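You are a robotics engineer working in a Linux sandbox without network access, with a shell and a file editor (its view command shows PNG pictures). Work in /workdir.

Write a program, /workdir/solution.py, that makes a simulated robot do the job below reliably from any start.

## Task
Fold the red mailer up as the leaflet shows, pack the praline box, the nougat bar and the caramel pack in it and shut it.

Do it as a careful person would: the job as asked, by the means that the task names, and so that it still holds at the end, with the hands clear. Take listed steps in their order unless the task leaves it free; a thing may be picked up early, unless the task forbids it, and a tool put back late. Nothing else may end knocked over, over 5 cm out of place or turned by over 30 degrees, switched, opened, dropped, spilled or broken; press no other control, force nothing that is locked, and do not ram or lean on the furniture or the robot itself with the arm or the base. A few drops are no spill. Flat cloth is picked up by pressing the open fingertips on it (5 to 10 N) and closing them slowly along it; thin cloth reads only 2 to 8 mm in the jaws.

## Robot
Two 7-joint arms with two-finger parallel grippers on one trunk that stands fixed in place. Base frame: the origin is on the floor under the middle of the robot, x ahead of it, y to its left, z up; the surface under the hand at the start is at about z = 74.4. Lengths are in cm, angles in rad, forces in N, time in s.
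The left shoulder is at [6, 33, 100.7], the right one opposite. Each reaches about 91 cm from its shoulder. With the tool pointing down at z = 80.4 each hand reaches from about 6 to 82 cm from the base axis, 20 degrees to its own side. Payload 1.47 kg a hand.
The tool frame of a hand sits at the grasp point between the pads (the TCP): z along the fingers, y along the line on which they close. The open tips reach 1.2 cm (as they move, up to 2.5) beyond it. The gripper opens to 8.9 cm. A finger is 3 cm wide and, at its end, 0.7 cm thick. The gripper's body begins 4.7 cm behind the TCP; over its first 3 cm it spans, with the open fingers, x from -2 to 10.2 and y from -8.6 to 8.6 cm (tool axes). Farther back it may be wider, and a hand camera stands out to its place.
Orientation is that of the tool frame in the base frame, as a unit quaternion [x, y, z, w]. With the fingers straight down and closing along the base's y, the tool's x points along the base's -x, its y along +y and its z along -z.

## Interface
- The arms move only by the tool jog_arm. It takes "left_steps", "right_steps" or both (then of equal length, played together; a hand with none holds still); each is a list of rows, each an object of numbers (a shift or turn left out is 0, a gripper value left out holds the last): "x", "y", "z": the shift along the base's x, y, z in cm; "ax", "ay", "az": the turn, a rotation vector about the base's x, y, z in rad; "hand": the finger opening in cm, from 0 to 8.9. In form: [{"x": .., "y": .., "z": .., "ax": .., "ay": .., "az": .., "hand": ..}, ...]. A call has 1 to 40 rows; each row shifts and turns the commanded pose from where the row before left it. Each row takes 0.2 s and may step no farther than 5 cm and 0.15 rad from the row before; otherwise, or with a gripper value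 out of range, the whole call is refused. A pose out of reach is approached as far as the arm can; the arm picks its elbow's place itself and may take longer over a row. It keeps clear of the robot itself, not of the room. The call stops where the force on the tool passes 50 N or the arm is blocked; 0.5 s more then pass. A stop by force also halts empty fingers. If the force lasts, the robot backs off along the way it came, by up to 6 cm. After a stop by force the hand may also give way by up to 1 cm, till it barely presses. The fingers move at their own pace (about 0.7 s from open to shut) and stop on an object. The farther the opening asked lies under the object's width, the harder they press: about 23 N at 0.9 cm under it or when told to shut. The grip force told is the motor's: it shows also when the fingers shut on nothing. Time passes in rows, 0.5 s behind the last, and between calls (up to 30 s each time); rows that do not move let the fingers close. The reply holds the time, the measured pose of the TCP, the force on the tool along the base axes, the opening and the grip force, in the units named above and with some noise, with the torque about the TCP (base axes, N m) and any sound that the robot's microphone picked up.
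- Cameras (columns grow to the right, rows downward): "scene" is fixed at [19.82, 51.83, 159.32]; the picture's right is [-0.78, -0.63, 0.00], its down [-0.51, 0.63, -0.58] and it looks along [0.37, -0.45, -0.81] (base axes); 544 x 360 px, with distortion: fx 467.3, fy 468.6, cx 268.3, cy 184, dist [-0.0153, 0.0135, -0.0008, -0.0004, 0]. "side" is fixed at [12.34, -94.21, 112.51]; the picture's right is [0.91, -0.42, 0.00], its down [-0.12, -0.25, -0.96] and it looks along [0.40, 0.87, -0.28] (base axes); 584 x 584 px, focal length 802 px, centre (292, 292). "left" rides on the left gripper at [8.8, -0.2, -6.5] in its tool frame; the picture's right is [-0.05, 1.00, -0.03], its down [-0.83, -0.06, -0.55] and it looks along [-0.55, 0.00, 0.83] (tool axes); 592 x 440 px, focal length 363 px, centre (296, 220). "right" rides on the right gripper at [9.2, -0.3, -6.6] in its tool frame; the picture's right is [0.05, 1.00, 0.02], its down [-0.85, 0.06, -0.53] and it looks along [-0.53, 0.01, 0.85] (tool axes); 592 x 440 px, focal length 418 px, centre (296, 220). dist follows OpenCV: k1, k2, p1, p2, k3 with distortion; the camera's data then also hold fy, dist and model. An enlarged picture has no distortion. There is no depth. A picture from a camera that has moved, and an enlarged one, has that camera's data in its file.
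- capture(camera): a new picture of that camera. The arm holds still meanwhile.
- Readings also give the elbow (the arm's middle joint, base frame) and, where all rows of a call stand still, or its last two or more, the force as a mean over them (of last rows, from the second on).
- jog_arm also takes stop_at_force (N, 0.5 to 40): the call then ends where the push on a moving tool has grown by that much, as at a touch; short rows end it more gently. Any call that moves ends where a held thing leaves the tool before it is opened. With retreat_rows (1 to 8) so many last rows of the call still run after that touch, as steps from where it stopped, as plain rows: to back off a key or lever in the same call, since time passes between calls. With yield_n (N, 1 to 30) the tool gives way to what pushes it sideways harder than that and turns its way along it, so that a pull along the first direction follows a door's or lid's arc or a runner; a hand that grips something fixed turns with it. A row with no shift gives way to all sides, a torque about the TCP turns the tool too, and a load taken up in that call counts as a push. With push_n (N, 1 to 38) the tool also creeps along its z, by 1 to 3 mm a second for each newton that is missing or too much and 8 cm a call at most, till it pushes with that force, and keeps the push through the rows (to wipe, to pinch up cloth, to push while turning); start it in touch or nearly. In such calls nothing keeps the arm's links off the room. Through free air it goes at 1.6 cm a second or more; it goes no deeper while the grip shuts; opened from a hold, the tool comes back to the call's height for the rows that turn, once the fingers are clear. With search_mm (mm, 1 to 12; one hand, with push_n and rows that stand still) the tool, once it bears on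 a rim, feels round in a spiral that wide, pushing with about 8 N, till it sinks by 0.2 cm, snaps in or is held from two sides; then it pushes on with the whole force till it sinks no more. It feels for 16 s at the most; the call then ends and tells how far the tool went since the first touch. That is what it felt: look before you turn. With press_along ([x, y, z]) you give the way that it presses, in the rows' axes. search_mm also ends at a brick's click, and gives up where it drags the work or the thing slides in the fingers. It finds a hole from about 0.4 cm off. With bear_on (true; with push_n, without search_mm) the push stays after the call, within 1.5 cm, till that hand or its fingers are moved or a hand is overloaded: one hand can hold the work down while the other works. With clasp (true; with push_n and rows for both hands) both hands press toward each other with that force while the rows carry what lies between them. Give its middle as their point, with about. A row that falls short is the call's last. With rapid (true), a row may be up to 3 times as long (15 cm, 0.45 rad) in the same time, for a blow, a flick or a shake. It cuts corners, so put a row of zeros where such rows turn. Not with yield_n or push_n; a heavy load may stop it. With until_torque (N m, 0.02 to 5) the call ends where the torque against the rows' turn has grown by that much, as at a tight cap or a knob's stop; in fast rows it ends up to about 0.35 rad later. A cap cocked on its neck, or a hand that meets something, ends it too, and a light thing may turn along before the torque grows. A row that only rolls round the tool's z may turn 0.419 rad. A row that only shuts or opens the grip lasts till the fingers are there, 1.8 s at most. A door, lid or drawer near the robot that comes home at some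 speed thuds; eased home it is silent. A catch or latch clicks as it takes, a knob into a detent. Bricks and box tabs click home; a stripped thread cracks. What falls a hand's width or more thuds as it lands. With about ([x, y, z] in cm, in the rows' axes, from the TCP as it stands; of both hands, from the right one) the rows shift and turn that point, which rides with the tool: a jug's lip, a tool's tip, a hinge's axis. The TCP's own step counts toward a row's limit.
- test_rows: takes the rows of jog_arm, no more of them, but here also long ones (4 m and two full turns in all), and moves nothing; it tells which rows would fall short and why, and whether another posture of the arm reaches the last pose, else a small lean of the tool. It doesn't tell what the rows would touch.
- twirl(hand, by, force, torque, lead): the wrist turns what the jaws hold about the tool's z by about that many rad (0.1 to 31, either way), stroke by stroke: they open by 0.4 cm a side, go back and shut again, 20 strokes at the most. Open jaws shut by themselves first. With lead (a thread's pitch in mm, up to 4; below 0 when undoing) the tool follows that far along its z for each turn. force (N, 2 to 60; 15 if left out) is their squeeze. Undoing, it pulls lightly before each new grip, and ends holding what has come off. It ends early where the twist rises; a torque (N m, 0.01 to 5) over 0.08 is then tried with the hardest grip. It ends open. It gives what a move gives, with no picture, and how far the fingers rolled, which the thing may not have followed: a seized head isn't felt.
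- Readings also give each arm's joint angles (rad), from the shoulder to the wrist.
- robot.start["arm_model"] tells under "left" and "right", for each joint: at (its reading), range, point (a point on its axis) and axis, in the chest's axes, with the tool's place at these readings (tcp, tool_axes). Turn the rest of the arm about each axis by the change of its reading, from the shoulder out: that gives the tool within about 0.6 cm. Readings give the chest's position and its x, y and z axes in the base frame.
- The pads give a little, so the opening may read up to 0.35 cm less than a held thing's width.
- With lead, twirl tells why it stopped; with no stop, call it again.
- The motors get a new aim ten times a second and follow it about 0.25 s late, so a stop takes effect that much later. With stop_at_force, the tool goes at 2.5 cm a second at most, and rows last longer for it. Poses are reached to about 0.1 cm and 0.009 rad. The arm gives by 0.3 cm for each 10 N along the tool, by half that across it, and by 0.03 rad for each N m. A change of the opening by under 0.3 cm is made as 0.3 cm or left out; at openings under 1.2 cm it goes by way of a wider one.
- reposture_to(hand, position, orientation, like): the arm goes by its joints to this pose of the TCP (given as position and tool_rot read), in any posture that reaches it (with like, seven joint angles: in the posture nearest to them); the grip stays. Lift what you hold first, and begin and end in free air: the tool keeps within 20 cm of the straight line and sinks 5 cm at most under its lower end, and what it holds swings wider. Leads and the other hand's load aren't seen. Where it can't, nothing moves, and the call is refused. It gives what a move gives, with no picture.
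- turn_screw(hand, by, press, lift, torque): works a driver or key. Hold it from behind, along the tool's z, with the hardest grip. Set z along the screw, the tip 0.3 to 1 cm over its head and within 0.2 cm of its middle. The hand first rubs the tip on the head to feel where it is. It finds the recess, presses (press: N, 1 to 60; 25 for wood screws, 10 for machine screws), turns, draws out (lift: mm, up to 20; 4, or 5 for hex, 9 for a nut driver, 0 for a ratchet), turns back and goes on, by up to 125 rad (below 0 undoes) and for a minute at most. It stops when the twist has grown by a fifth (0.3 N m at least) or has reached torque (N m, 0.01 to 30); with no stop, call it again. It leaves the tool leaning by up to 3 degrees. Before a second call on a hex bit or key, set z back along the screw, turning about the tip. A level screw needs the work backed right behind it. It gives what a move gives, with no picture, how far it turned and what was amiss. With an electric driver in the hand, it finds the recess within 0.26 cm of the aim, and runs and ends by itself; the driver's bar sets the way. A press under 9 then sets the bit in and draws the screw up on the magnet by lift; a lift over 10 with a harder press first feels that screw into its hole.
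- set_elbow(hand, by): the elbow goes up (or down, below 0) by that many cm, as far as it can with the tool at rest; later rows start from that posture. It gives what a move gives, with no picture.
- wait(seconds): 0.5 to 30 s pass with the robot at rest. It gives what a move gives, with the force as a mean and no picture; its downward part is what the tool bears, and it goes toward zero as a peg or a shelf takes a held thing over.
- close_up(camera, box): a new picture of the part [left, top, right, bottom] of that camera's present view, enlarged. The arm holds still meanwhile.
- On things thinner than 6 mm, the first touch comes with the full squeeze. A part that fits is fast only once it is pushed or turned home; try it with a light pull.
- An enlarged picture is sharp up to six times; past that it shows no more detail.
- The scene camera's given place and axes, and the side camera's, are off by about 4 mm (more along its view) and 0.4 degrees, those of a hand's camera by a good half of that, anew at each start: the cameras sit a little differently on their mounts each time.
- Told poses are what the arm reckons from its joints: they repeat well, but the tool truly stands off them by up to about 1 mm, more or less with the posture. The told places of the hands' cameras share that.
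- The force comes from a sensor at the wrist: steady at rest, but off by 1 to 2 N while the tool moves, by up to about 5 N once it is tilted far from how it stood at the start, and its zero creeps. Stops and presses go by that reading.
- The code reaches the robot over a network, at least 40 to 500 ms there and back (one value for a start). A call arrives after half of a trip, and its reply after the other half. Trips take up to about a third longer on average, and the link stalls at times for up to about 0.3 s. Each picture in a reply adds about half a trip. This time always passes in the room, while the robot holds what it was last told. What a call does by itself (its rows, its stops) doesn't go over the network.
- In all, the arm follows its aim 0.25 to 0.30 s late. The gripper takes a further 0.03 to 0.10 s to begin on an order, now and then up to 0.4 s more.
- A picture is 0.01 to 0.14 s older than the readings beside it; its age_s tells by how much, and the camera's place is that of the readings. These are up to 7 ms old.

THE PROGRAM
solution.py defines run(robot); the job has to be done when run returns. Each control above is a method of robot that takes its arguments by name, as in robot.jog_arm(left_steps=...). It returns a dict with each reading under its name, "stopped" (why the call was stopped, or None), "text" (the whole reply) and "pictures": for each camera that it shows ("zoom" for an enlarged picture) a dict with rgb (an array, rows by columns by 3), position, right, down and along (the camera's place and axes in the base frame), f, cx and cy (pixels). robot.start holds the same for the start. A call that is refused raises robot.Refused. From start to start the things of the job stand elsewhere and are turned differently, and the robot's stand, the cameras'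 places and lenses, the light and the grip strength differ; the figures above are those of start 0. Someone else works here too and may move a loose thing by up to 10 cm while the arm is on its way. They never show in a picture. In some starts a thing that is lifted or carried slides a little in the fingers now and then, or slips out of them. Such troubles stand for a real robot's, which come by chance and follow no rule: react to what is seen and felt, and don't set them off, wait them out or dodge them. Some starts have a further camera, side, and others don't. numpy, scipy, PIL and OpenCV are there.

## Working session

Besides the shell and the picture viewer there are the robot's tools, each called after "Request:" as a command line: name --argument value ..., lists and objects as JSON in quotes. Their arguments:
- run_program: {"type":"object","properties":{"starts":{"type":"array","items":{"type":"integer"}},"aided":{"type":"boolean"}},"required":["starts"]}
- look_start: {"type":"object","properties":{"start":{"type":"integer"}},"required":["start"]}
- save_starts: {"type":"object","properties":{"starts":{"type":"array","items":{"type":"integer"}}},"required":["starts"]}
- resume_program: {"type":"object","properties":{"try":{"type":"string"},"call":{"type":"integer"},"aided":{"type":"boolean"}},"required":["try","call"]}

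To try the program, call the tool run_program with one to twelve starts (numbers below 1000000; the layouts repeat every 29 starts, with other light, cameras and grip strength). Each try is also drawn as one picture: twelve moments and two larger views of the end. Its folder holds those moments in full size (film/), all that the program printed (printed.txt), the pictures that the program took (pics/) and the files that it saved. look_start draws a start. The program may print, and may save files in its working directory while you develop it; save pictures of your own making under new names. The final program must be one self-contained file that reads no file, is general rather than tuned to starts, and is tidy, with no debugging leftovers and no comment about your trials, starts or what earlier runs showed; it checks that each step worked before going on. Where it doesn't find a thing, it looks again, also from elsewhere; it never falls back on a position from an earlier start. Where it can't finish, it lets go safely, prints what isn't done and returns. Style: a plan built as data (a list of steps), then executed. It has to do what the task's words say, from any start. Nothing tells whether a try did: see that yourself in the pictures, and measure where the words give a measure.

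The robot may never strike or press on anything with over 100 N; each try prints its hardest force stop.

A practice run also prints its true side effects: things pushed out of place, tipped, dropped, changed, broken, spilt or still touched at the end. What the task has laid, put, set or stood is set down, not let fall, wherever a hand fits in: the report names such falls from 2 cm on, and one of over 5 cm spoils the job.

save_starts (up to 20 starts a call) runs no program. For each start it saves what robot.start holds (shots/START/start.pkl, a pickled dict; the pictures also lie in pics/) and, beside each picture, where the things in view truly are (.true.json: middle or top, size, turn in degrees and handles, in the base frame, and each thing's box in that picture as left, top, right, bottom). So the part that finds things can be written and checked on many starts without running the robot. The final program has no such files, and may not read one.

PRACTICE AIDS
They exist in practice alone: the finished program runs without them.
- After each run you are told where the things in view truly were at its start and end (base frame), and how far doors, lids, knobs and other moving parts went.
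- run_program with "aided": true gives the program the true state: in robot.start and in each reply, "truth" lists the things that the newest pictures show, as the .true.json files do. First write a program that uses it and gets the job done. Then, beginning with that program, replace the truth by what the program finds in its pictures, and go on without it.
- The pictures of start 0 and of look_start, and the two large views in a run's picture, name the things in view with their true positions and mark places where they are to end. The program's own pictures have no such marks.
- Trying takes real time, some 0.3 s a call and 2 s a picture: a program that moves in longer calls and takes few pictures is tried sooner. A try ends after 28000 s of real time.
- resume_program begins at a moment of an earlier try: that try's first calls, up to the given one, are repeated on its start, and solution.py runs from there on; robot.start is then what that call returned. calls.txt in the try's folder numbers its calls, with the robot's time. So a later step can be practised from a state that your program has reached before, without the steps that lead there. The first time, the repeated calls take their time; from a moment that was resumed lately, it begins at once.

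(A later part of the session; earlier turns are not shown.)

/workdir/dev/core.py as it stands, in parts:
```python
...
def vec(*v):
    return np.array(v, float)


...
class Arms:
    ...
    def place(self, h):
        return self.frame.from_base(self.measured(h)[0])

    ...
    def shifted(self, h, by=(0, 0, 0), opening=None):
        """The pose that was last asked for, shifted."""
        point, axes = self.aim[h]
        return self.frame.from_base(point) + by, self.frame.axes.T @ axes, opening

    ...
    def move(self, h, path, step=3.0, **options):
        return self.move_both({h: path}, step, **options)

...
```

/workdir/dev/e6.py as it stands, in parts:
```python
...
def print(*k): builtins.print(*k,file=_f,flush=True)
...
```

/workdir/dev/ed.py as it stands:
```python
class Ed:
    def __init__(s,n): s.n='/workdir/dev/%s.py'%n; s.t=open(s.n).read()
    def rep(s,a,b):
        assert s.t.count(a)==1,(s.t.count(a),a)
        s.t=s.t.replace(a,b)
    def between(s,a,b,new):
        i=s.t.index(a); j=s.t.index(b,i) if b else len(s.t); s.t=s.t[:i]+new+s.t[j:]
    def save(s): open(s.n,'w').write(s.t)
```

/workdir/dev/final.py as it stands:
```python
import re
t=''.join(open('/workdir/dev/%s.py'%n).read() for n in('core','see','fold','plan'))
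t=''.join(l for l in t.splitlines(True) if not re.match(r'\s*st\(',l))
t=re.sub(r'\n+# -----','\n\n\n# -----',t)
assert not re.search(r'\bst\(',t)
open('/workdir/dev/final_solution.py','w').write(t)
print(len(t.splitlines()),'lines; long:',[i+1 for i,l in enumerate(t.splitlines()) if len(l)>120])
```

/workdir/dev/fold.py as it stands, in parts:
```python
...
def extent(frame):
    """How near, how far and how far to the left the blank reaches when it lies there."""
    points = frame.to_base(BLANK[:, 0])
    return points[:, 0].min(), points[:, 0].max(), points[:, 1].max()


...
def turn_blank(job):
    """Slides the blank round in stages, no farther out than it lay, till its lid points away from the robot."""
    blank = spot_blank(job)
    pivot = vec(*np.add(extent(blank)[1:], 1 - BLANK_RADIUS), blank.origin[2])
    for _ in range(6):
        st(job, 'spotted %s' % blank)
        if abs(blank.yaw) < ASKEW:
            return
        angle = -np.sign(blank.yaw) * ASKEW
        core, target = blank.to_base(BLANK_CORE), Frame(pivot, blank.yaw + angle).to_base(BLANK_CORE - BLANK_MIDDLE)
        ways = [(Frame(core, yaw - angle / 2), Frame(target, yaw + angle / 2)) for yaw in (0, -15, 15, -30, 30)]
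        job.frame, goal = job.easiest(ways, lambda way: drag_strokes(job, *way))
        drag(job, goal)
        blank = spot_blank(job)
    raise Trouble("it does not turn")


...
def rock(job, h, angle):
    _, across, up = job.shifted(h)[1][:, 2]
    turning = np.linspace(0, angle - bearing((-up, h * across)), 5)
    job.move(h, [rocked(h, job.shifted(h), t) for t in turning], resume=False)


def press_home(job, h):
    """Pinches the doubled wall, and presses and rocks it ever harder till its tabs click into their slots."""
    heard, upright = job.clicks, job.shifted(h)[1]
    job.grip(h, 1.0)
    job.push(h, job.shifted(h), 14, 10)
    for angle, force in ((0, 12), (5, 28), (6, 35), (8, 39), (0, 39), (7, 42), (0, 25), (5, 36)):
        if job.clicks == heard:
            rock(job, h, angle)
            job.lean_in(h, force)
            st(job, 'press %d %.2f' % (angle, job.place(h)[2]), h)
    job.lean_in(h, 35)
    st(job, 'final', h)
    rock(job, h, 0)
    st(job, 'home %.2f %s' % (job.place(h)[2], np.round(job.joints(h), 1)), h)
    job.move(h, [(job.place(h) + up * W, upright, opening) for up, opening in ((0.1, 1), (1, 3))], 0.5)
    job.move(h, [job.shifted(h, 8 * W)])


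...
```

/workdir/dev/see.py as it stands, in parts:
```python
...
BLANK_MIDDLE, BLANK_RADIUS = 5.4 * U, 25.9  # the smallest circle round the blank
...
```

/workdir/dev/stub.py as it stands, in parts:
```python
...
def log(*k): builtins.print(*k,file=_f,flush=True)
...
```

Request:
run_program --starts '[47,76,46,51]' --aided true

```text
start 47: the program ran to its end; ended at 1342 s after 605 calls; force stops 0; side effects: none; picture: runs/106_start47/film.png
truly, at the start (base frame, cm): red mailer middle [62.4, 24.1, 74.8], turned 133.0 degrees; praline box middle [46.5, -10.6, 75.5], turned -65.0 degrees; red mailer inside top [62.2, 23.8, 75.0], turned 133.0 degrees; nougat bar middle [69.1, -3.5, 75.5], turned 137.0 degrees; caramel pack middle [67.6, -22.6, 75.5], turned -126.0 degrees; red mailer right lid wing middle [41.5, 19.4, 74.8], turned to 0.0 degrees (shut 90.0, open 0.0); red mailer right back ear middle [47.8, 26.4, 74.8], turned to 0.0 degrees (shut 90.0, open 0.0); red mailer lid middle [48.8, 11.5, 74.8], turned to -0.0 degrees (shut 90.0, open 0.0); red mailer left lid wing middle [56.1, 3.6, 74.8], turned to 0.0 degrees (shut 90.0, open 0.0); red mailer back wall middle [55.6, 17.7, 74.8], turned to -0.0 degrees (shut 90.0, open 0.0); red mailer tuck flap middle [42.3, 5.5, 74.8], turned to -0.0 degrees (shut 90.0, open 0.0); blue t-shirt middle [60.2, -50.1, 76.8], its own corners (two of the hem, then the upper outer ends) [[55.0, -52.1, 75.0], [60.6, -49.6, 74.8], [63.1, -56.5, 74.8], [56.5, -38.4, 74.8]], the middle of its top edge [64.9, -46.9, 74.8], 22% lying open; red mailer right outer wall middle [53.8, 33.5, 74.8], turned to -0.0 degrees (shut 90.0, open 0.0); red mailer right wall top middle [51.2, 36.3, 74.8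], turned to 0.0 degrees (shut 90.0, open 0.0); red mailer right inner wall middle [48.7, 39.0, 74.8], turned to 0.0 degrees (shut 90.0, open 0.0); red mailer left back ear middle [63.6, 9.3, 74.8], turned to 0.0 degrees (shut 90.0, open 0.0)
truly, at the end (base frame, cm): red mailer middle [53.7, 21.4, 74.8], turned -105.0 degrees; praline box middle [53.7, 21.4, 75.8], turned -16.0 degrees; red mailer inside top [54.1, 21.3, 75.0], turned -105.0 degrees; nougat bar middle [52.5, 21.7, 77.4], turned 75.0 degrees; caramel pack middle [52.4, 21.8, 79.1], turned -106.0 degrees; red mailer right wall top middle [51.4, 12.7, 81.7], turned to 88.1 degrees (shut 90.0, open 0.0); red mailer left wall top middle [56.0, 30.1, 81.7], turned to 93.1 degrees (shut 90.0, open 0.0); red mailer right outer wall middle [51.3, 12.3, 78.3], turned to 89.6 degrees (shut 90.0, open 0.0); red mailer left outer wall middle [56.1, 30.4, 78.3], turned to 89.6 degrees (shut 90.0, open 0.0); red mailer right front ear middle [48.2, 13.5, 78.1], turned to 89.5 degrees (shut 90.0, open 0.0); red mailer right lid wing middle [51.9, 13.9, 79.0], turned to 101.0 degrees (shut 90.0, open 0.0); red mailer left lid wing middle [55.8, 28.8, 78.9], turned to 100.4 degrees (shut 90.0, open 0.0); red mailer right inner wall middle [51.5, 13.0, 78.3], turned to 91.3 degrees (shut 90.0, open 0.0); red mailer left front ear middle [52.8, 30.9, 78.1], turned to 89.5 degrees (shut 90.0, open 0.0); red mailer left inner wall middle [55.9, 29.7, 78.3], turned to 86.3 degrees (shut 90.0, open 0.0); red mailer right back ear middle [54.5, 11.8, 78.1], turned to 89.5 degrees (shut 90.0, open 0.0)
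truly, parts that move: red mailer right lid wing turns from 90 (shut) to 0 (open) degrees: 0 at the start, -4.4 to 169 on the way, 101 at the end; red mailer right back ear turns from 90 (shut) to 0 (open) degrees: 0 at the start, -3.2 to 152.9 on the way, 89.5 at the end; red mailer lid turns from 90 (shut) to 0 (open) degrees: -0 at the start, -9.7 to 91.5 on the way, 91.5 at the end; red mailer left lid wing turns from 90 (shut) to 0 (open) degrees: 0 at the start, 0 to 169.1 on the way, 100.4 at the end; red mailer back wall turns from 90 (shut) to 0 (open) degrees: -0 at the start, -0.1 to 132.2 on the way, 90.8 at the end; red mailer tuck flap turns from 90 (shut) to 0 (open) degrees: -0 at the start, -0 to 110.8 on the way, 88.1 at the end; red mailer right outer wall turns from 90 (shut) to 0 (open) degrees: -0 at the start, -4.8 to 90.5 on the way, 89.6 at the end; red mailer right wall top turns from 90 (shut) to 0 (open) degrees: 0 at the start, -3.4 to 90.3 on the way, 88.1 at the end
The mailer is folded, packed and shut.

start 76: the program ran to its end; ended at 1350 s after 616 calls; force stops 0; side effects: none; picture: runs/106_start76/film.png
truly, at the start (base frame, cm): red mailer middle [62.4, 24.1, 74.8], turned 133.0 degrees; praline box middle [46.5, -10.6, 75.5], turned -65.0 degrees; red mailer inside top [62.2, 23.8, 75.0], turned 133.0 degrees; nougat bar middle [69.1, -3.5, 75.5], turned 137.0 degrees; caramel pack middle [67.6, -22.6, 75.5], turned -126.0 degrees; red mailer right lid wing middle [41.5, 19.4, 74.8], turned to 0.0 degrees (shut 90.0, open 0.0); red mailer right back ear middle [47.8, 26.4, 74.8], turned to 0.0 degrees (shut 90.0, open 0.0); red mailer back wall middle [55.6, 17.7, 74.8], turned to -0.0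 degrees (shut 90.0, open 0.0); red mailer lid middle [48.8, 11.5, 74.8], turned to -0.0 degrees (shut 90.0, open 0.0); red mailer right outer wall middle [53.8, 33.5, 74.8], turned to -0.0 degrees (shut 90.0, open 0.0); red mailer right wall top middle [51.2, 36.3, 74.8], turned to 0.0 degrees (shut 90.0, open 0.0); red mailer tuck flap middle [42.3, 5.5, 74.8], turned to -0.0 degrees (shut 90.0, open 0.0); red mailer right inner wall middle [48.7, 39.0, 74.8], turned to 0.0 degrees (shut 90.0, open 0.0); red mailer left lid wing middle [56.1, 3.6, 74.8], turned to 0.0 degrees (shut 90.0, open 0.0); red mailer left back ear middle [63.6, 9.3, 74.8], turned to 0.0 degrees (shut 90.0, open 0.0); red mailer right front ear middle [61.3, 38.9, 74.8], turned to -0.0 degrees (shut 90.0, open 0.0)
truly, at the end (base frame, cm): red mailer middle [53.8, 21.5, 74.8], turned -104.0 degrees; praline box middle [54.1, 21.4, 75.8], turned -15.0 degrees; caramel pack middle [52.6, 22.0, 79.1], turned -106.0 degrees; red mailer right wall top middle [51.6, 12.7, 81.7], turned to 87.3 degrees (shut 90.0, open 0.0); red mailer left wall top middle [56.0, 30.2, 81.7], turned to 92.0 degrees (shut 90.0, open 0.0); red mailer right outer wall middle [51.5, 12.4, 78.3], turned to 89.6 degrees (shut 90.0, open 0.0); red mailer left outer wall middle [56.1, 30.5, 78.3], turned to 89.6 degrees (shut 90.0, open 0.0); red mailer right lid wing middle [52.1, 14.0, 79.0], turned to 102.4 degrees (shut 90.0, open 0.0); red mailer right inner wall middle [51.7, 13.1, 78.3], turned to 92.1 degrees (shut 90.0, open 0.0); red mailer left lid wing middle [55.8, 28.9, 79.0], turned to 101.1 degrees (shut 90.0, open 0.0); red mailer left front ear middle [52.8, 31.0, 78.2], turned to 89.5 degrees (shut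 90.0, open 0.0); red mailer left inner wall middle [55.9, 29.8, 78.3], turned to 87.4 degrees (shut 90.0, open 0.0); red mailer lid middle [53.9, 21.4, 81.5], turned to 91.5 degrees (shut 90.0, open 0.0); gingerbread roof plank middle [58.6, 57.7, 75.0], turned -2.0 degrees; gingerbread roof plank middle [64.7, 57.3, 75.0], turned -6.0 degrees; gingerbread roof plank middle [52.4, 58.1, 75.0], turned -6.0 degrees
truly, parts that move: red mailer right lid wing turns from 90 (shut) to 0 (open) degrees: 0 at the start, -6.4 to 171.3 on the way, 102.4 at the end; red mailer right back ear turns from 90 (shut) to 0 (open) degrees: 0 at the start, -3.7 to 153.4 on the way, 89.5 at the end; red mailer back wall turns from 90 (shut) to 0 (open) degrees: -0 at the start, -0.1 to 131.9 on the way, 90.8 at the end; red mailer lid turns from 90 (shut) to 0 (open) degrees: -0 at the start, -10.8 to 91.5 on the way, 91.5 at the end; red mailer right outer wall turns from 90 (shut) to 0 (open) degrees: -0 at the start, -4.9 to 90.5 on the way, 89.6 at the end; red mailer right wall top turns from 90 (shut) to 0 (open) degrees: 0 at the start, -3.5 to 89.8 on the way, 87.3 at the end; red mailer tuck flap turns from 90 (shut) to 0 (open) degrees: -0 at the start, -0 to 112.1 on the way, 88.1 at the end; red mailer right inner wall turns from 90 (shut) to 0 (open) degrees: 0 at the start, 0 to 131.4 on the way, 92.1 at the end
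Could not pack the praline box: stopped in row 31 (right hand): the held thing left the tool; the commanded pose is now the measured one
The mailer is folded, packed and shut.

start 46: the program ran to its end; ended at 1266 s after 625 calls; force stops 2, the hardest at 56 N; side effects: none; picture: runs/106_start46/film.png
truly, at the start (base frame, cm): red mailer middle [40.3, 19.7, 74.9], turned -79.0 degrees; praline box middle [48.9, -9.6, 75.6], turned 160.0 degrees; red mailer inside top [40.7, 19.8, 75.1], turned -79.0 degrees; nougat bar middle [60.1, -19.5, 75.6], turned -9.0 degrees; caramel pack middle [32.1, -11.7, 75.6], turned -101.0 degrees; red mailer left outer wall middle [37.8, 32.2, 74.9], turned to -0.0 degrees (shut 90.0, open 0.0); red mailer back wall middle [49.5, 21.5, 74.9], turned to -0.0 degrees (shut 90.0, open 0.0); red mailer front wall middle [31.1, 17.9, 74.9], turned to 0.0 degrees (shut 90.0, open 0.0); red mailer left back ear middle [47.0, 32.9, 74.9], turned to 0.0 degrees (shut 90.0, open 0.0); red mailer left front ear middle [29.0, 29.3, 74.9], turned to -0.0 degrees (shut 90.0, open 0.0); red mailer left wall top middle [37.0, 36.0, 74.9], turned to 0.0 degrees (shut 90.0, open 0.0); red mailer left inner wall middle [36.3, 39.6, 74.9], turned to 0.0 degrees (shut 90.0, open 0.0); red mailer right outer wall middle [42.8, 7.1, 74.9], turned to -0.0 degrees (shut 90.0, open 0.0); red mailer right inner wall middle [44.3, -0.2, 74.9], turned to 0.0 degrees (shut 90.0, open 0.0); red mailer right back ear middle [51.6, 10.1, 74.9], turned to 0.0 degrees (shut 90.0, open 0.0); red mailer right front ear middle [33.5, 6.5, 74.9], turned to -0.0 degrees (shut 90.0, open 0.0)
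truly, at the end (base frame, cm): red mailer middle [42.4, 20.1, 74.9], turned -77.0 degrees; praline box middle [42.5, 20.0, 75.9], turned -168.0 degrees; nougat bar middle [41.3, 19.8, 77.5], turned -77.0 degrees; caramel pack middle [41.1, 19.7, 79.0], turned -78.0 degrees; red mailer right wall top middle [44.4, 11.3, 81.9], turned to 90.0 degrees (shut 90.0, open 0.0); red mailer left wall top middle [40.4, 28.9, 81.8], turned to 91.9 degrees (shut 90.0, open 0.0); red mailer right outer wall middle [44.5, 11.0, 78.4], turned to 89.6 degrees (shut 90.0, open 0.0); red mailer left outer wall middle [40.3, 29.2, 78.4], turned to 89.6 degrees (shut 90.0, open 0.0); red mailer right front ear middle [41.2, 10.6, 78.3], turned to 89.5 degrees (shut 90.0, open 0.0); red mailer right lid wing middle [44.3, 12.6, 79.1], turned to 99.9 degrees (shut 90.0, open 0.0); red mailer left lid wing middle [40.8, 27.7, 79.1], turned to 100.6 degrees (shut 90.0, open 0.0); red mailer right inner wall middle [44.3, 11.7, 78.5], turned to 89.4 degrees (shut 90.0, open 0.0); red mailer left inner wall middle [40.5, 28.5, 78.4], turned to 87.5 degrees (shut 90.0, open 0.0); red mailer right back ear middle [47.5, 12.0, 78.2], turned to 89.5 degrees (shut 90.0, open 0.0); red mailer lid middle [42.5, 20.1, 81.6], turned to 91.5 degrees (shut 90.0, open 0.0); gingerbread roof plank middle [34.4, 54.9, 75.2], turned -1.0 degrees
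truly, parts that move: red mailer left outer wall turns from 90 (shut) to 0 (open) degrees: -0 at the start, -0 to 90.7 on the way, 89.6 at the end; red mailer back wall turns from 90 (shut) to 0 (open) degrees: -0 at the start, -0.1 to 132.2 on the way, 90.8 at the end; red mailer front wall turns from 90 (shut) to 0 (open) degrees: 0 at the start, 0 to 132.6 on the way, 89.4 at the end; red mailer left back ear turns from 90 (shut) to 0 (open) degrees: 0 at the start, 0 to 154.9 on the way, 89.5 at the end; red mailer left front ear turns from 90 (shut) to 0 (open) degrees: -0 at the start, -2 to 158.3 on the way, 89.5 at the end; red mailer left wall top turns from 90 (shut) to 0 (open) degrees: 0 at the start, -3.1 to 94 on the way, 91.9 at the end; red mailer left inner wall turns from 90 (shut) to 0 (open) degrees: 0 at the start, 0 to 127.8 on the way, 87.5 at the end; red mailer right outer wall turns from 90 (shut) to 0 (open) degrees: -0 at the start, -5.6 to 90.5 on the way, 89.6 at the end
Could not roll the left inner wall in: stopped in row 4 (left hand): the force on the tool passed its limit at 56 N (the readings are from after the stop); the commanded pose is now the measured one
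Could not raise the right side wall: stopped in row 2 (left hand): the force on the tool passed its limit at 50 N (the readings are from after the stop); the commanded pose is now the measured one
Could not raise the right side wall: the flap does not come off the table
The mailer is folded, packed and shut.

start 51: the program ran to its end; ended at 1195 s after 601 calls; force stops 1, the hardest at 53 N; side effects: none; picture: runs/106_start51/film.png
truly, at the start (base frame, cm): red mailer middle [37.7, 29.0, 75.1], turned -41.0 degrees; praline box middle [34.4, 0.7, 75.8], turned 56.0 degrees; red mailer inside top [38.0, 29.3, 75.3], turned -41.0 degrees; nougat bar middle [50.0, -12.2, 75.8], turned -151.0 degrees; caramel pack middle [55.1, -0.5, 75.8], turned 167.0 degrees; red mailer back wall middle [43.8, 36.0, 75.1], turned to -0.0 degrees (shut 90.0, open 0.0); red mailer lid middle [49.9, 42.9, 75.1], turned to -0.0 degrees (shut 90.0, open 0.0); red mailer left back ear middle [35.0, 43.6, 75.1], turned to 0.0 degrees (shut 90.0, open 0.0); red mailer left lid wing middle [41.8, 50.0, 75.1], turned to 0.0 degrees (shut 90.0, open 0.0); red mailer right lid wing middle [58.0, 35.9, 75.1], turned to 0.0 degrees (shut 90.0, open 0.0); red mailer right back ear middle [52.5, 28.3, 75.1], turned to 0.0 degrees (shut 90.0, open 0.0); red mailer tuck flap middle [55.7, 49.6, 75.1], turned to -0.0 degrees (shut 90.0, open 0.0); red mailer left outer wall middle [28.0, 37.4, 75.1], turned to -0.0 degrees (shut 90.0, open 0.0); red mailer right front ear middle [40.4, 14.4, 75.1], turned to -0.0 degrees (shut 90.0, open 0.0); red mailer left wall top middle [25.2, 39.9, 75.1], turned to 0.0 degrees (shut 90.0, open 0.0); red mailer right outer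 wall middle [47.3, 20.6, 75.1], turned to -0.0 degrees (shut 90.0, open 0.0)
truly, at the end (base frame, cm): praline box middle [36.7, 31.9, 76.1], turned -170.0 degrees; nougat bar middle [35.4, 31.7, 77.7], turned -80.0 degrees; caramel pack middle [35.3, 31.6, 79.4], turned 99.0 degrees; red mailer left wall top middle [35.0, 40.8, 82.0], turned to 92.5 degrees (shut 90.0, open 0.0); red mailer right wall top middle [38.3, 23.1, 82.0], turned to 87.5 degrees (shut 90.0, open 0.0); red mailer left outer wall middle [34.9, 41.2, 78.6], turned to 89.6 degrees (shut 90.0, open 0.0); red mailer left lid wing middle [35.3, 39.6, 79.2], turned to 99.8 degrees (shut 90.0, open 0.0); red mailer right outer wall middle [38.3, 22.8, 78.6], turned to 89.6 degrees (shut 90.0, open 0.0); red mailer right lid wing middle [38.2, 24.4, 79.2], turned to 100.6 degrees (shut 90.0, open 0.0); red mailer left inner wall middle [35.0, 40.5, 78.6], turned to 86.9 degrees (shut 90.0, open 0.0); red mailer right inner wall middle [38.2, 23.5, 78.6], turned to 91.9 degrees (shut 90.0, open 0.0); red mailer right back ear middle [41.4, 23.7, 78.4], turned to 89.5 degrees (shut 90.0, open 0.0); red mailer lid middle [36.7, 32.0, 81.8], turned to 91.5 degrees (shut 90.0, open 0.0); gingerbread roof plank middle [23.6, 63.6, 75.4], turned 8.0 degrees; gingerbread roof plank middle [31.6, 67.6, 75.4], turned 6.0 degrees; gingerbread roof plank middle [37.9, 66.1, 75.4], turned 8.0 degrees
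truly, parts that move: red mailer back wall turns from 90 (shut) to 0 (open) degrees: -0 at the start, -0.1 to 132.1 on the way, 90.8 at the end; red mailer lid turns from 90 (shut) to 0 (open) degrees: -0 at the start, -9.1 to 91.5 on the way, 91.5 at the end; red mailer left back ear turns from 90 (shut) to 0 (open) degrees: 0 at the start, 0 to 156.1 on the way, 89.5 at the end; red mailer left lid wing turns from 90 (shut) to 0 (open) degrees: 0 at the start, 0 to 167.6 on the way, 99.8 at the end; red mailer right lid wing turns from 90 (shut) to 0 (open) degrees: 0 at the start, -4.9 to 168.9 on the way, 100.6 at the end; red mailer right back ear turns from 90 (shut) to 0 (open) degrees: 0 at the start, -3.7 to 154.1 on the way, 89.5 at the end; red mailer tuck flap turns from 90 (shut) to 0 (open) degrees: -0 at the start, -0 to 113 on the way, 88.1 at the end; red mailer left outer wall turns from 90 (shut) to 0 (open) degrees: -0 at the start, -0 to 90.4 on the way, 89.6 at the end
Could not roll the left inner wall in: stopped in row 5 (left hand): the force on the tool passed its limit at 53 N (the readings are from after the stop); the commanded pose is now the measured one
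Could not pack the praline box: it is not between the fingers
The mailer is folded, packed and shut.
```

```bash
cd /workdir && dev/s; grep -h -E "spotted|dragged" runs/106_start{47,76}/log.txt | cut -c1-150
```

```text
start46 found 0.84 dz -0.07 drags 0 takes 8 looks 0.62 0.66 0.83 card 0.00 0.00 0.00 0.00 0.00 0.00 0.00  rolls 2c 0 2c slid 0.07 0.00 -0.02 packed 1254 920 1095 1030 pile 0.1 bent -1.8 home -0.13
    == roll the left inner wall in 202 460   TROUBLE stopped in row 4 (left hand): the force on the tool passed its limit at 56 N (the readings are from after the stop); the commanded pose is now the measured one l F[-1.8  1.8  8.8] w1.09 r F[-1.   1.3  4. ] w6.65 [ 0.4 -0
    == raise the right side wall 258 561   TROUBLE stopped in row 2 (left hand): the force on the tool passed its limit at 50 N (the readings are from after the stop); the commanded pose is now the measured one l F[-1.5  0.6  2.3] w0.00 r F[0.  0.7 0.9] w0.27 [ 0.2 -0.3 
    == raise the right side wall 294 622   TROUBLE the flap does not come off the table l F[ 0.5 -0.1 25. ] w0.00 r F[-0.   1.5  0.5] w8.60 [ 0.1 -1.4  0.1] 2/0 RIW=13
start47 found 0.84 dz 0.01 drags 4 takes 4 looks 0.95 0.95 0.95 card 0.00 0.00 0.00 0.00 0.00 0.00 0.00  rolls 2c 2c slid -0.04 -0.20 -0.14 packed 954 1060 1073 1146 pile 0.5 bent -2.7 home -0.13
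start51 found 0.81 dz 0.11 drags 1 takes 4 looks 0.67 0.95 0.95 card 0.00 0.00 0.00 0.00 0.00 0.00 0.00  rolls 2c 0 2c slid 0.05 -0.21 -0.06 packed 864 20 1066 1064 1074 pile 0.3 bent -2.3 home -0.12
    == roll the left inner wall in 233 536   TROUBLE stopped in row 5 (left hand): the force on the tool passed its limit at 53 N (the readings are from after the stop); the commanded pose is now the measured one l F[-0.9  0.3  2.3] w1.04 r F[-0.   0.5  1.9] w6.61 [0.1 0.4
    == pack the praline box 396 808   TROUBLE it is not between the fingers l F[-0.2  0.1 -0.5] w8.57 r F[1.8 0.  8.7] w4.48 [-0.1  0.1  0.1] 0/0 
start76 found 0.83 dz -0.08 drags 3 takes 4 looks 0.96 0.97 0.97 card 0.00 0.00 0.00 0.00 0.00 0.00 0.00  rolls 2c 2c slid -0.09 -0.25 -0.25 packed 960 1085 1114 1048 pile 0.7 bent -1.6 home -0.12
    == pack the praline box 419 937   TROUBLE stopped in row 31 (right hand): the held thing left the tool; the commanded pose is now the measured one l F[-0.8  0.4  0.1] w8.56 r F[ 0.4  0.  -0.8] w4.28 [-0.2  0.   0.1] 1/0 
  spotted <62,24,-137>  [14.4 12.1  0.6] 43/0 
  dragged from <61,23,-41> to <57,23,11> l F[1.3 3.  5. ] w5.08 r F[-0.8 -3.6  7.7] w5.08 [-5.9 -1.8  0. ] -40/0 
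  spotted <54,25,-81>  [ 6.8 13.2  0.6] -81/0 
  dragged from <55,23,-41> to <54,22,11> l F[1.7 3.6 7.6] w5.12 r F[-1.6 -3.2  7.3] w5.08 [-1.  -0.8  0. ] 3/0 
  spotted <53,23,-38>  [ 5.4 11.3  0.6] -38/0 
  dragged from <53,23,-38> to <52,21,-19> l F[2.4 1.5 6.7] w5.04 r F[-3.1  1.5  8.4] w5.04 [ 0.3 -2.5  0.1] 17/0 
  dragged from <52,21,-21> to <52,21,-19> l F[2.9 1.9 6.8] w5.08 r F[-2.4  0.2  8.1] w5.08 [ 0.1 -0.1  0.1] 1/0 
  spotted <62,24,-138>  [14.4 12.1  0.6] 43/0 
  dragged from <61,23,-41> to <57,23,11> l F[1.5 2.2 5.7] w5.08 r F[-1.2 -4.   7.4] w5.08 [-5.9 -1.9  0.3] -40/0 
  spotted <55,25,-81>  [ 6.8 13.2  0.6] -80/0 
  dragged from <55,23,-41> to <54,22,11> l F[1.5 3.5 8.1] w5.13 r F[-1.1 -1.8  7.4] w5.08 [-1.2 -1.   0.4] 5/0 
  spotted <53,23,-36>  [ 5.4 11.3  0.6] -36/0 
  dragged from <53,23,-36> to <52,21,-18> l F[2.5 1.5 6.4] w5.08 r F[-3.5  0.4  8.5] w5.04 [ 0.  -2.1  0.1] 17/0 
```

```bash
cd /workdir && for s in 46 51; do echo "### $s"; sed -n '/== raise the left side/,/== roll the right inner/p' runs/106_start$s/log.txt | grep -v -E "  (bite|level|top|drawn) " | sed -E 's/\(the readings are from after the stop\)//; s/the commanded pose is now the measured one//; s/the force on the tool passed its//' | cut -c1-210; done
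```

```text
### 46
== raise the left side wall 178 403
  look left 1.00  [ 0.1 -0.   0.1] 0/0 BW=60 FW=67 LBE=74 LFE=95 RBE=74
  taken l F[ 1.6 -8.7  0.3] w0.32 [0.1 0.1 0.1] 0/0 BW=60 FW=67 LBE=74 LIW=49 LOW=7 LWT=7 RBE=74
  88 l F[ 0.5  1.6 -0.5] w0.32 [0.2 0.2 0.1] 0/0 BW=60 FW=67 LIW=8 LWT=-3 RBE=74
  55 l F[ 2.7 -1.6 -1.7] w0.32 [0.2 0.2 0.1] 0/0 BW=60 FW=67 LIW=23 LOW=60 RBE=74
   ! 198 jog_arm ['row 3 (right hand): LEFT'] ['r'] [-0.7, -0.1, 0.1] [-0.2, 0.5, 0.7] [([39.7, 19.8], -80.0)]
  way 0.28 shift 2  [-0.1  0.1  0.2] -1/0 BW=60 FW=67 LIW=24 LOW=59
  left l F[-1.1 -0.2  0.6] w4.96 [-0.   0.   0.1] -1/0 BW=60 FW=67 LIW=24 LOW=50
== roll the left inner wall in 202 460
  look right 1.00  [ 0.2 -0.1  0.1] -0/0 BW=60 FW=67 LIW=24 LOW=50
  tight left 0.29 [ 0.8  -1.01 -0.7   2.39 -0.7   1.42 -2.61]  [ 0.2 -0.1  0.1] -0/0 L=-8 RLW=-5
  rolled l F[-0.1 -4.8  2.4] w1.45 [0.2 0.1 0.1] -0/0 LIW=128 LWT=43 RLW=-5
   ! 227 jog_arm ['row 5 (left hand): LEFT'] ['l'] [-0.3, -1.8, 0.6] [-0.4, 1.6, 9.0] [([41.7, 20.3], -80.0)]
  press 0 3.60 l F[-3.9  1.2 10.7] w1.09 [0.2 0.1 0.1] -0/0 LIW=120 LWT=59 RLW=-5
   ! 232 jog_arm ['heard: click, click'] ['l'] [-5.2, 2.0, 14.6] [-0.3, 1.1, 9.0] [([41.6, 20.2], -80.0)]
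  press 5 3.20 l F[-11.3   4.6  28.3] w1.21 [ 0.2 -0.   0.1] -0/0 RLW=-5
  final l F[-15.9   5.1  36. ] w1.21 [ 0.3 -0.   0.1] -0/0 RLW=-4
   ! 235 jog_arm ['row 4 (left hand):  limit at 56 N '] ['l'] [-2.1, 1.4, 8.8] [-1.2, 1.1, 4.0] [([41.9, 20.2], -80.0)]
  joints [1.496, -0.154, -1.475, 2.752, -0.941, 0.318, -2.072] [0.834, 0.478, 0.024, 1.805, 0.016, 0.817, 2.36] [1.36 8.9  3.21] [ 0.36 -9.46  8.68]
  TROUBLE stopped in row 4 (left hand):  limit at 56 N ;  l F[-1.8  1.8  8.8] w1.09 r F[-1.   1.3  4. ] w6.65 [ 0.4 -0.   0.1] -0/0 RLW=-4
== roll the left inner wall in 247 546
  look left 1.00  [-0.1  0.   0.1] -0/0 
  seated l F[-7.4  0.6 36.8] w5.29 [0.  0.  0.2] -0/0 
== raise the right side wall 258 561
  look right 1.00  [ 0.2 -0.1  0.2] 0/0 
   ! 260 jog_arm ['row 3 (left hand): LEFT'] ['l'] [-1.0, -0.6, 0.3] [-0.2, 1.1, 0.7] [([41.7, 20.0], -80.0)]
  look right 1.00  [ 0.2 -0.1  0.1] -0/0 
   ! 282 jog_arm ['row 2 (left hand):  limit at 50 N '] ['r'] [-1.6, 0.3, 2.3] [-0.1, 0.7, 0.9] [([41.7, 19.8], -80.0)]
  joints [0.269, 0.049, -0.012, 2.656, 0.871, 0.405, 1.196] [0.353, 0.349, 0.284, 2.19, 0.646, 0.517, -0.12] [0.39 1.38 3.09] [  0.03 -19.05   5.58]
  TROUBLE stopped in row 2 (left hand):  limit at 50 N ;  l F[-1.5  0.6  2.3] w0.00 r F[0.  0.7 0.9] w0.27 [ 0.2 -0.3  0.1] -0/0 RIW=49 ROW=8 RWT=8
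== raise the right side wall 294 622
  look right 0.62  [-0.4 -1.5  0.1] 2/0 RIW=28
  look right 0.66  [ 0.1 -1.5  0.1] 1/0 
  taken r F[-0.5  1.2  0.8] w0.00 [ 0.1 -1.5  0.1] 1/0 RIW=14
  taken r F[-0.4  1.2  0.6] w0.00 [-0.  -1.5  0.1] 1/0 RIW=13
  taken r F[-0.5  1.4  0.8] w0.00 [ 0.1 -1.4  0.1] 2/0 RIW=13
  taken r F[-0.3  1.3  0.6] w0.00 [ 0.1 -1.4  0.1] 2/0 RIW=13
  joints [0.213, 0.044, -0.002, 2.663, 0.853, 0.428, 1.14] [0.258, 0.374, 0.501, 2.037, -0.126, 0.719, 0.649] [0.39 1.37 3.  ] [  0.07 -18.14   8.64]
  TROUBLE the flap does not come off the table l F[ 0.5 -0.1 25. ] w0.00 r F[-0.   1.5  0.5] w8.60 [ 0.1 -1.4  0.1] 2/0 RIW=13
== raise the right side wall 369 766
  look right 0.85  [-0.  -0.3  0.1] 1/0 RIW=13
  look right 0.85  [ 0.  -0.3  0.1] 0/0 
  taken r F[1.5 5.8 0.5] w0.27 [ 0.  -0.3  0.1] 0/0 RIW=46 ROW=10 RWT=8
  88 r F[-2.7 -3.6 -4.9] w0.32 [ 0.1 -0.3  0.2] 1/0 RIW=7
  55 r F[ 0.5  6.3 -9.3] w0.27 [ 0.  -0.3  0.2] 0/0 RIW=20 ROW=63
  left r F[-0.2  1.4  0.1] w4.96 [ 0.3 -0.3  0.1] 0/0 RIW=22 ROW=50
== roll the right inner wall in 397 831
### 51
== raise the left side wall 209 478
  look left 1.00  [0.  0.1 0.1] 0/0 BW=60 FW=67 LBE=75 RBE=74
  taken l F[ 1.4 -7.2 -0.5] w0.32 [0.  0.1 0.1] 0/0 BW=60 FW=67 LBE=75 LIW=49 LOW=7 LWT=8 RBE=74
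  88 l F[ 2.1  2.  -5.6] w0.32 [-0.1  0.1  0.1] 0/0 BW=60 FW=67 LIW=9 LWT=-3 RBE=74
  55 l F[-0.2 -2.5 -4.4] w0.32 [-0.1  0.1  0.1] 0/0 BW=60 FW=67 LIW=24 LOW=60 RBE=74
   ! 229 jog_arm ['row 3 (right hand): LEFT'] ['r'] [-0.6, 0.1, -0.8] [-0.1, 0.3, 0.5] [([35.8, 31.3], -83.0)]
  way 0.27 shift 0  [-0.2  0.2  0.3] 0/1 BW=60 FW=67 LIW=25 LOW=58
  left l F[-0.5 -0.1 -0.3] w5.00 [-0.1  0.1  0.1] 0/0 BW=60 FW=67 LIW=25 LOW=50
== roll the left inner wall in 233 536
  look right 1.00  [-0.1 -0.1  0.1] 0/0 BW=60 FW=67 LIW=25 LOW=50
  tight left 0.27 [-0.84 -0.61  0.09  2.38  0.22  1.18  2.44]  [-0.1 -0.1  0.1] 0/0 BW=85 L=-8 RLW=-5
  rolled l F[ 1.1 -2.7  0.5] w1.24 [-0.2 -0.   0.1] 0/0 BW=85 LIW=124 LWT=50 RLW=-5
   ! 257 jog_arm ['row 10 (left hand): LEFT'] ['l'] [1.2, -0.1, 0.3] [-0.1, 0.0, 9.0] [([35.8, 31.4], -83.0)]
   ! 264 jog_arm ['row 2 (left hand): LEFT'] ['l'] [-1.2, 1.0, 2.2] [0.5, 0.6, 8.8] [([35.9, 31.4], -83.0)]
  press 0 3.59 l F[-3.5 -2.7 11.8] w1.04 [-0.   0.   0.1] 0/0 BW=85 LIW=119 LWT=59 RLW=-3
   ! 268 jog_arm ['row 4 (left hand): LEFT'] ['l'] [-1.2, 0.7, 0.9] [0.3, 0.0, 9.2] [([35.9, 31.4], -83.0)]
   ! 270 jog_arm ['heard: click, click'] ['l'] [-5.0, -0.7, 13.0] [0.1, 0.4, 9.0] [([35.9, 31.4], -83.0)]
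  press 5 3.21 l F[-8.2 -3.1 26.7] w1.08 [-0.   0.   0.1] -1/0 BW=85 RLW=-3
  final l F[-9.4 -4.3 34.5] w1.12 [-0.   0.   0.1] -1/0 RLW=-3
   ! 277 jog_arm ['row 5 (left hand):  limit at 53 N '] ['l'] [-0.9, 0.2, 2.3] [-0.1, 0.5, 1.9] [([36.0, 31.8], -82.0)]
  joints [-0.658, -0.204, 0.538, 2.978, 0.424, 0.154, 2.752] [1.059, 0.653, -0.009, 1.511, 0.016, 0.935, 2.62] [0.9  9.42 3.14] [ 0.2  -9.31  8.76]
  TROUBLE stopped in row 5 (left hand):  limit at 53 N ;  l F[-0.9  0.3  2.3] w1.04 r F[-0.   0.5  1.9] w6.61 [0.1 0.4 0.1] 1/0 RBE=84 RLW=-4
== roll the left inner wall in 289 630
  look left 1.00  [ 0.  -0.1  0.1] 0/0 
  seated l F[-5.2  0.  37. ] w5.36 [ 0.  -0.1  0.4] 0/2 
== raise the right side wall 300 645
  look right 0.67  [-0.1 -0.3  0.4] 0/2 
   ! 302 jog_arm ['row 4 (left hand): LEFT'] ['l'] [-0.3, 0.2, -0.1] [-0.1, 0.1, 0.4] [([35.6, 31.6], -82.0)]
  look right 1.00  [-0.1 -0.1  0.1] -0/0 RBE=84
  taken r F[1.4 5.3 0.5] w0.32 [-0.1 -0.1  0.1] -0/0 RBE=84 RIW=48 ROW=8 RWT=7
  88 r F[-3.2 -6.5  0.5] w0.32 [-0.1 -0.1  0.1] -0/0 RIW=9 RWT=-3
  55 r F[ 1.5 -0.5  1.2] w0.29 [-0.1 -0.1  0.1] 1/0 RIW=24 ROW=60
  left r F[0.  0.2 0.3] w4.97 [-0.2  0.1  0.1] 1/0 RIW=25 ROW=50
== roll the right inner wall in 329 709
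```

```bash
cd /workdir && python3 - <<'E'
import glob,re
for f in sorted(glob.glob('runs/090*/log.txt')+glob.glob('runs/10[06]*/log.txt')):
    t=open(f).read(); out=[]
    for m in re.finditer(r'  final \w F(\[.*?\]).*?\n(.*?)  home (\S+) \[(.*?)\] \w F(\[.*?\]) w\S+ \[.*?\] \S+ (.*?)\n',t,re.S):
        q=m[4].split(); out.append('%s>%s j4=%s j6=%s %s %s'%(re.sub(' +',' ',m[1]),re.sub(' +',' ',m[5]),q[3],q[5],'CLICK'*('click' in m[2][:200]),' '.join(x for x in m[6].split() if 'WT' in x or 'IW' in x)))
    print(f[5:17],*out,sep=' | ')
E
```

```text
090_start101 | [-9.3 -4.5 34.1]>[-11.5 -6.1 35.7] j4=2.4 j6=0.6   | [ -6.3 -15.8 34.8]>[ -4.7 -15.4 35.2] j4=2.2 j6=0.5  
090_start66/ | [-12. 6.8 34.2]>[-4.3 2.7 5. ] j4=2.2 j6=0.8   | [-13.6 -12.6 33.9]>[-2.9 -3.4 5.8] j4=1.9 j6=0.6  
090_start68/ | [-5.9 -2.1 35.1]>[-1.1 0.8 2.5] j4=2.7 j6=1.   | [-12. -14.5 34. ]>[-11.3 -13.2 34.1] j4=1.9 j6=0.5  
090_start87/ | [-7.9 10.7 34.6]>[-2.9 2.6 3.9] j4=2.4 j6=0.7   | [-11. -7.3 33.6]>[-11.3 -7.8 34.1] j4=2.4 j6=0.3  
090_start89/ | [-8.6 -3.2 35.2]>[-1.7 -0.5 1.9] j4=2.6 j6=1.   | [-11.9 -14.4 34.2]>[-10.7 -13.7 34.3] j4=2. j6=0.5  
090_start90/ | [-7.7 7.5 33. ]>[-1.3 2.1 2.6] j4=2.4 j6=0.8   | [-14.1 -7.1 33.6]>[-2.6 -1.9 4.7] j4=1.8 j6=0.7  
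090_start92/ | [-7.6 -6.7 33.2]>[-8.2 -6.6 31.6] j4=2.5 j6=0.5   | [ -7.7 -15.7 37.6]>[-2. -3.8 6.1] j4=1.7 j6=0.8  
090_start93/ | [-9. -4.2 33.5]>[-1.7 -0.1 4.2] j4=2.6 j6=0.6   | [-12.1 -13.4 34.8]>[-11.9 -14.5 35.4] j4=1.9 j6=0.5  
090_start95/ | [-9.7 6.3 34.1]>[-2.7 1.5 4.6] j4=2.2 j6=0.7   | [-15.4 -14.8 34.7]>[-15. -15. 35.] j4=1.9 j6=0.5  
090_start97/ | [-6.9 -5.7 35.4]>[-2. -0.5 2.8] j4=2.7 j6=1.   | [ -9.9 -13. 33. ]>[-10.3 -12.8 34.5] j4=1.9 j6=0.6  
090_start98/ | [-10.4 -4.3 33.6]>[-2.4 -0.6 5.6] j4=2.4 j6=0.7   | [-11.2 -13.6 34.3]>[-10.1 -12.5 35.1] j4=1.7 j6=0.6  
090_start99/ | [-6.3 6.9 33.2]>[-1.4 3. 2.7] j4=2.8 j6=0.2   | [ -8. -13.3 33.1]>[-1. -3.8 2.2] j4=2.3 j6=0.5  
100_start117 | [-9. -4.4 33.9]>[-3.1 1.6 6. ] j4=2.5 j6=0.6   | [ -8. -12.9 33.1]>[ -6.4 -11.5 32.8] j4=2.3 j6=0.5  
100_start120 | [-9.6 -7.2 33.4]>[-2.5 0. 4.4] j4=2.2 j6=1.   | [ -9.4 -18.3 33.7]>[ -8.6 -16.8 33.2] j4=1.5 j6=0.8  
100_start121 | [-8.5 -6.9 33.5]>[-2. -0.2 4. ] j4=2.5 j6=0.8   | [ -8.7 -17.6 33. ]>[ -8. -17.3 34. ] j4=1.7 j6=0.7  LWT=85
100_start123 | [-6.2 -0.5 33.4]>[-2.7 0.5 5.4] j4=2.5 j6=0.7   | [-12.4 -14.4 33.5]>[-11.8 -13.9 33.4] j4=1.4 j6=0.7  
100_start125 | [-12.7 6.9 33.5]>[-3.5 1.8 6.3] j4=2.7 j6=0.3   | [-14.3 -10.3 33.3]>[-3.4 -2.8 2.6] j4=1.5 j6=0.7  
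100_start126 | [-6.5 -4.5 33.3]>[-1.6 0.7 4.1] j4=2.7 j6=1.   | [ -8.3 -13.7 34. ]>[-1.9 -4.3 5.1] j4=1.9 j6=0.6  
100_start128 | [-5.6 7.4 33.2]>[-0.9 2.2 3. ] j4=2.8 j6=0.3   | [-12.2 -10.4 34.1]>[-11.5 -9.5 33.7] j4=2.2 j6=0.4  
100_start129 | [-9.4 -2.1 35. ]>[-2.9 0.1 5.5] j4=2.3 j6=0.6   | [-12.5 -13.2 34.2]>[-12.2 -13.7 34.5] j4=1.5 j6=0.7  
100_start130 | [-7.1 -7. 34.7]>[-0.8 -2.1 3.3] j4=2.4 j6=0.7   | [ -5.4 -14.1 34.5]>[ -4.9 -13.5 34.8] j4=2.2 j6=0.5  
100_start150 | [-6.1 -7.2 33.6]>[-1.9 -0.7 5.1] j4=2.5 j6=0.7   | [ -6.4 -19. 34.2]>[ -6.7 -18.4 35.6] j4=1.7 j6=0.8  
106_start46/ | [-15.9 5.1 36. ]>[-13.6 -9.4 32.7] j4=1.9 j6=0.6  
106_start47/ | [ -9.1 -11.8 34. ]>[ -7.9 -11.2 33.1] j4=2.2 j6=0.9  LIW=85 LWT=95 | [ -8.2 -19.4 33.3]>[ -8.4 -17.5 33.3] j4=1.5 j6=0.8  LIW=85 LWT=95
106_start51/ | [-9.4 -4.3 34.5]>[-12. -16. 35.] j4=1.6 j6=0.8  
106_start76/ | [-15.2 -5.7 34.5]>[-14.1 -6.7 33.9] j4=2.3 j6=0.3   | [ -8.8 -19. 33.6]>[ -6.9 -17.1 34.6] j4=1.5 j6=0.8  
```

```bash
cd /workdir && sed -n '/== pack the praline/,/== pack the nougat/p' runs/106_start51/log.txt | cut -c1-170 | head -24; grep -h -E "item|tight|  way 0.[012]|  way -" runs/106_start47/log.txt runs/106_start76/log.txt | cut -c1-110
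```

```text
== pack the praline box 396 808
  look right 0.95  [-0.1  0.1  0.1] 0/0 
  packed 0  [-0.1  0.1  0.1] 0/0 
  way 0.30 0  [-0.1  0.1  0.1] 0/0 
  way 0.30 0  [-0.1  0.1  0.1] 0/0 
  way 0.30 45  [-0.1  0.1  0.1] 0/0 
  item [34.45  0.64] 56 9.40 5.09 true [34.4, 0.7, 75.8] 56.0 [9.5, 5.1]  [-0.1  0.1  0.1] 0/0 
  way 0.30 (None, 12, 0, -1)  [-0.1  0.1  0.1] 0/0 
  picked r F[1.8 0.  8.7] w4.48 [-0.1  0.1  0.1] 0/0 
  joints [-0.693, -0.55, -0.003, 2.278, 0.0, 1.415, 1.025] [0.88, 0.358, 0.0, 2.121, -0.035, 0.867, -0.07] [-1.98 22.13 31.03] [ -5.43 -30.12   3.42]
  TROUBLE it is not between the fingers l F[-0.2  0.1 -0.5] w8.57 r F[1.8 0.  8.7] w4.48 [-0.1  0.1  0.1] 0/0 
== pack the praline box 422 846
  look right 0.95  [-0.1  0.1  0.1] 0/0 
  packed 0  [-0.1  0.1  0.1] 0/0 
  way 0.30 0  [-0.1  0.1  0.1] 0/0 
  way 0.30 0  [-0.1  0.1  0.1] 0/0 
  way 0.30 0  [-0.1  0.1  0.1] 0/0 
  way 0.30 45  [-0.1  0.1  0.1] 0/0 
  item [34.29 -6.15] 54 9.40 5.08 true [34.2, -6.1, 75.8] 54.0 [9.5, 5.1]  [-0.1  0.1  0.1] 0/0 
  way 0.30 (None, 12, 0, -1)  [-0.1  0.1  0.1] 0/0 
  picked r F[-0.3  0.5  0.6] w5.04 [-0.1  0.1  0.1] 0/0 
  slid 0.05 true [ 0.2 -0.   9.2] -171.0 [9.5, 5.1] r F[0.  0.9 0.2] w5.04 [-0.1  0.1  0.1] 0/0 
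  look left 1.00  [-0.1 -0.1  0.1] 0/0 
  laid 0.07 true [0.2 0.1 1.1] -171.0 [9.5, 5.1] r F[0.  0.9 0.9] w5.04 [-0.1  0.1  0.1] 0/0 
  way 0.25 (<61,23,-41>, <57,23,11>)  [14.4 12.1  0.6] 43/0 
  tight right 0.24   [0.5 2.2 0. ] 84/0 
  tight right 0.27   [0.3 0.1 0. ] -0/0 
  tight right 0.29   [ 0.1 -0.1  0.1] 0/0 BW=55 FW=78 LBE=15 RBE=84 RFE=16
  tight left 0.10   [ 0.2 -0.   0.1] -0/0 BW=58 FW=65 LBE=15 RBE=74
  way 0.26 shift 0  [ 0.1 -0.   0.2] -0/0 BW=56 FW=66 LIW=24 LOW=58
  tight left 0.30 [-2.18 -0.75  1.45  1.66  0.97  1.48  2.02]  [ 0.1 -0.2  0.1] 0/0 BW=84 L=-7 RLW=-4
  tight right 0.26 [ 0.69  0.05  0.07  1.77 -0.22  1.2  -2.02]  [ 0.2 -0.   0.2] -0/1 LIW=85 LWT=95
  way 0.29 <53,22,-17>  [ 0.2 -0.1  0.1] -0/0 LWT=95
  item [ 46.42 -10.68] -64 9.28 5.03 true [46.5, -10.6, 75.5] -65.0 [9.3, 5.0]  [ 0.2 -0.1  0.1] -0/0 LIW=85 L
  item [76.58 -2.81] 69 11.39 3.65 true [76.7, -3.0, 75.5] 69.0 [11.2, 3.5]  [ 0.1 -0.1  0.1] -0/0 LIW=85 LWT=
  way 0.22 (None, 20, 0, 1)  [ 0.1 -0.1  0.1] -0/0 LIW=85 LWT=95
  tight right 0.22   [ 0.1 -0.1  0.1] -0/0 LIW=85 LWT=95
  item [ 67.53 -22.53] 53 8.99 4.88 true [67.6, -22.6, 75.5] -126.0 [9.1, 4.9]  [ 0.1 -0.1  0.1] -0/0 LIW=85 L
  way 0.24 (<61,23,-41>, <57,23,11>)  [14.4 12.1  0.6] 43/0 
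  tight right 0.23   [0.4 2.1 0.3] 84/0 
  tight left -0.01   [-0.   0.1  0.1] 1/0 BW=57 FW=66 LBE=17 RBE=74
  way 0.25 shift 0  [-0.1  0.2  0.2] 1/1 BW=58 FW=67 LIW=23 LOW=58
  tight left 0.26 [-0.09  0.11 -0.14  1.72  0.17  1.12  2.5 ]  [-0.  -0.1  0.1] 1/0 L=-10 RLW=-6
  tight right 0.25 [ 0.64  0.07  0.12  1.74 -0.23  1.21 -2.04]  [-0.   0.1  0.3] 0/1 
  way 0.27 <53,22,-17>  [-0.2  0.   0.1] 1/0 
  item [ 46.51 -10.72] -65 9.16 4.99 true [46.5, -10.6, 75.5] -65.0 [9.3, 5.0]  [-0.2  0.   0.1] 1/0 
  way 0.28 (None, 12, 1, 1)  [-0.2  0.   0.1] 1/0 
  tight right 0.28   [-0.2  0.   0.1] 1/0 
  item [ 46.97 -11.65] -62 9.18 4.95 true [47.0, -11.6, 75.5] 118.0 [9.3, 5.0]  [-0.2  0.   0.1] 1/0 
  way 0.28 (None, 12, 1, 1)  [-0.2  0.   0.1] 1/0 
  tight right 0.28   [-0.2  0.   0.1] 1/0 
  item [76.78 -3.23] 72 11.50 3.72 true [76.8, -3.2, 75.5] 72.0 [11.2, 3.5]  [-0.2  0.   0.1] 1/0 
  way 0.19 (None, 20, 0, 1)  [-0.2  0.   0.1] 1/0 
  tight right 0.19   [-0.2  0.   0.1] 1/0 
  item [ 67.6  -22.64] 53 8.99 4.90 true [67.6, -22.6, 75.5] -126.0 [9.1, 4.9]  [-0.2  0.   0.1] 1/0 
```

```bash
cd /workdir/dev && cat > /tmp/e.py <<'E'
import sys; sys.path.insert(0,'/workdir/dev')
from ed import Ed
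e=Ed('fold')
e.rep('''    rock(job, h, 0)
''','''    job.move(h, [(job.place(h), *job.shifted(h)[1:])] * 2, resume=False)
''')
e.rep("pivot = vec(*np.add(extent(blank)[1:], 1 - BLANK_RADIUS), blank.origin[2])","_, far, left = extent(blank)\n    pivot = vec(far + 1 - BLANK_RADIUS, left + 3 - BLANK_RADIUS, blank.origin[2])")
e.rep("in stages, no farther out than it lay, till its lid points away from the robot","in stages, hardly farther out than it lay, till its lid points away from the robot")
e.save()
E
python3 /tmp/e.py; ./mk; python3 final.py
```

```text
1386 lines; long: []
```

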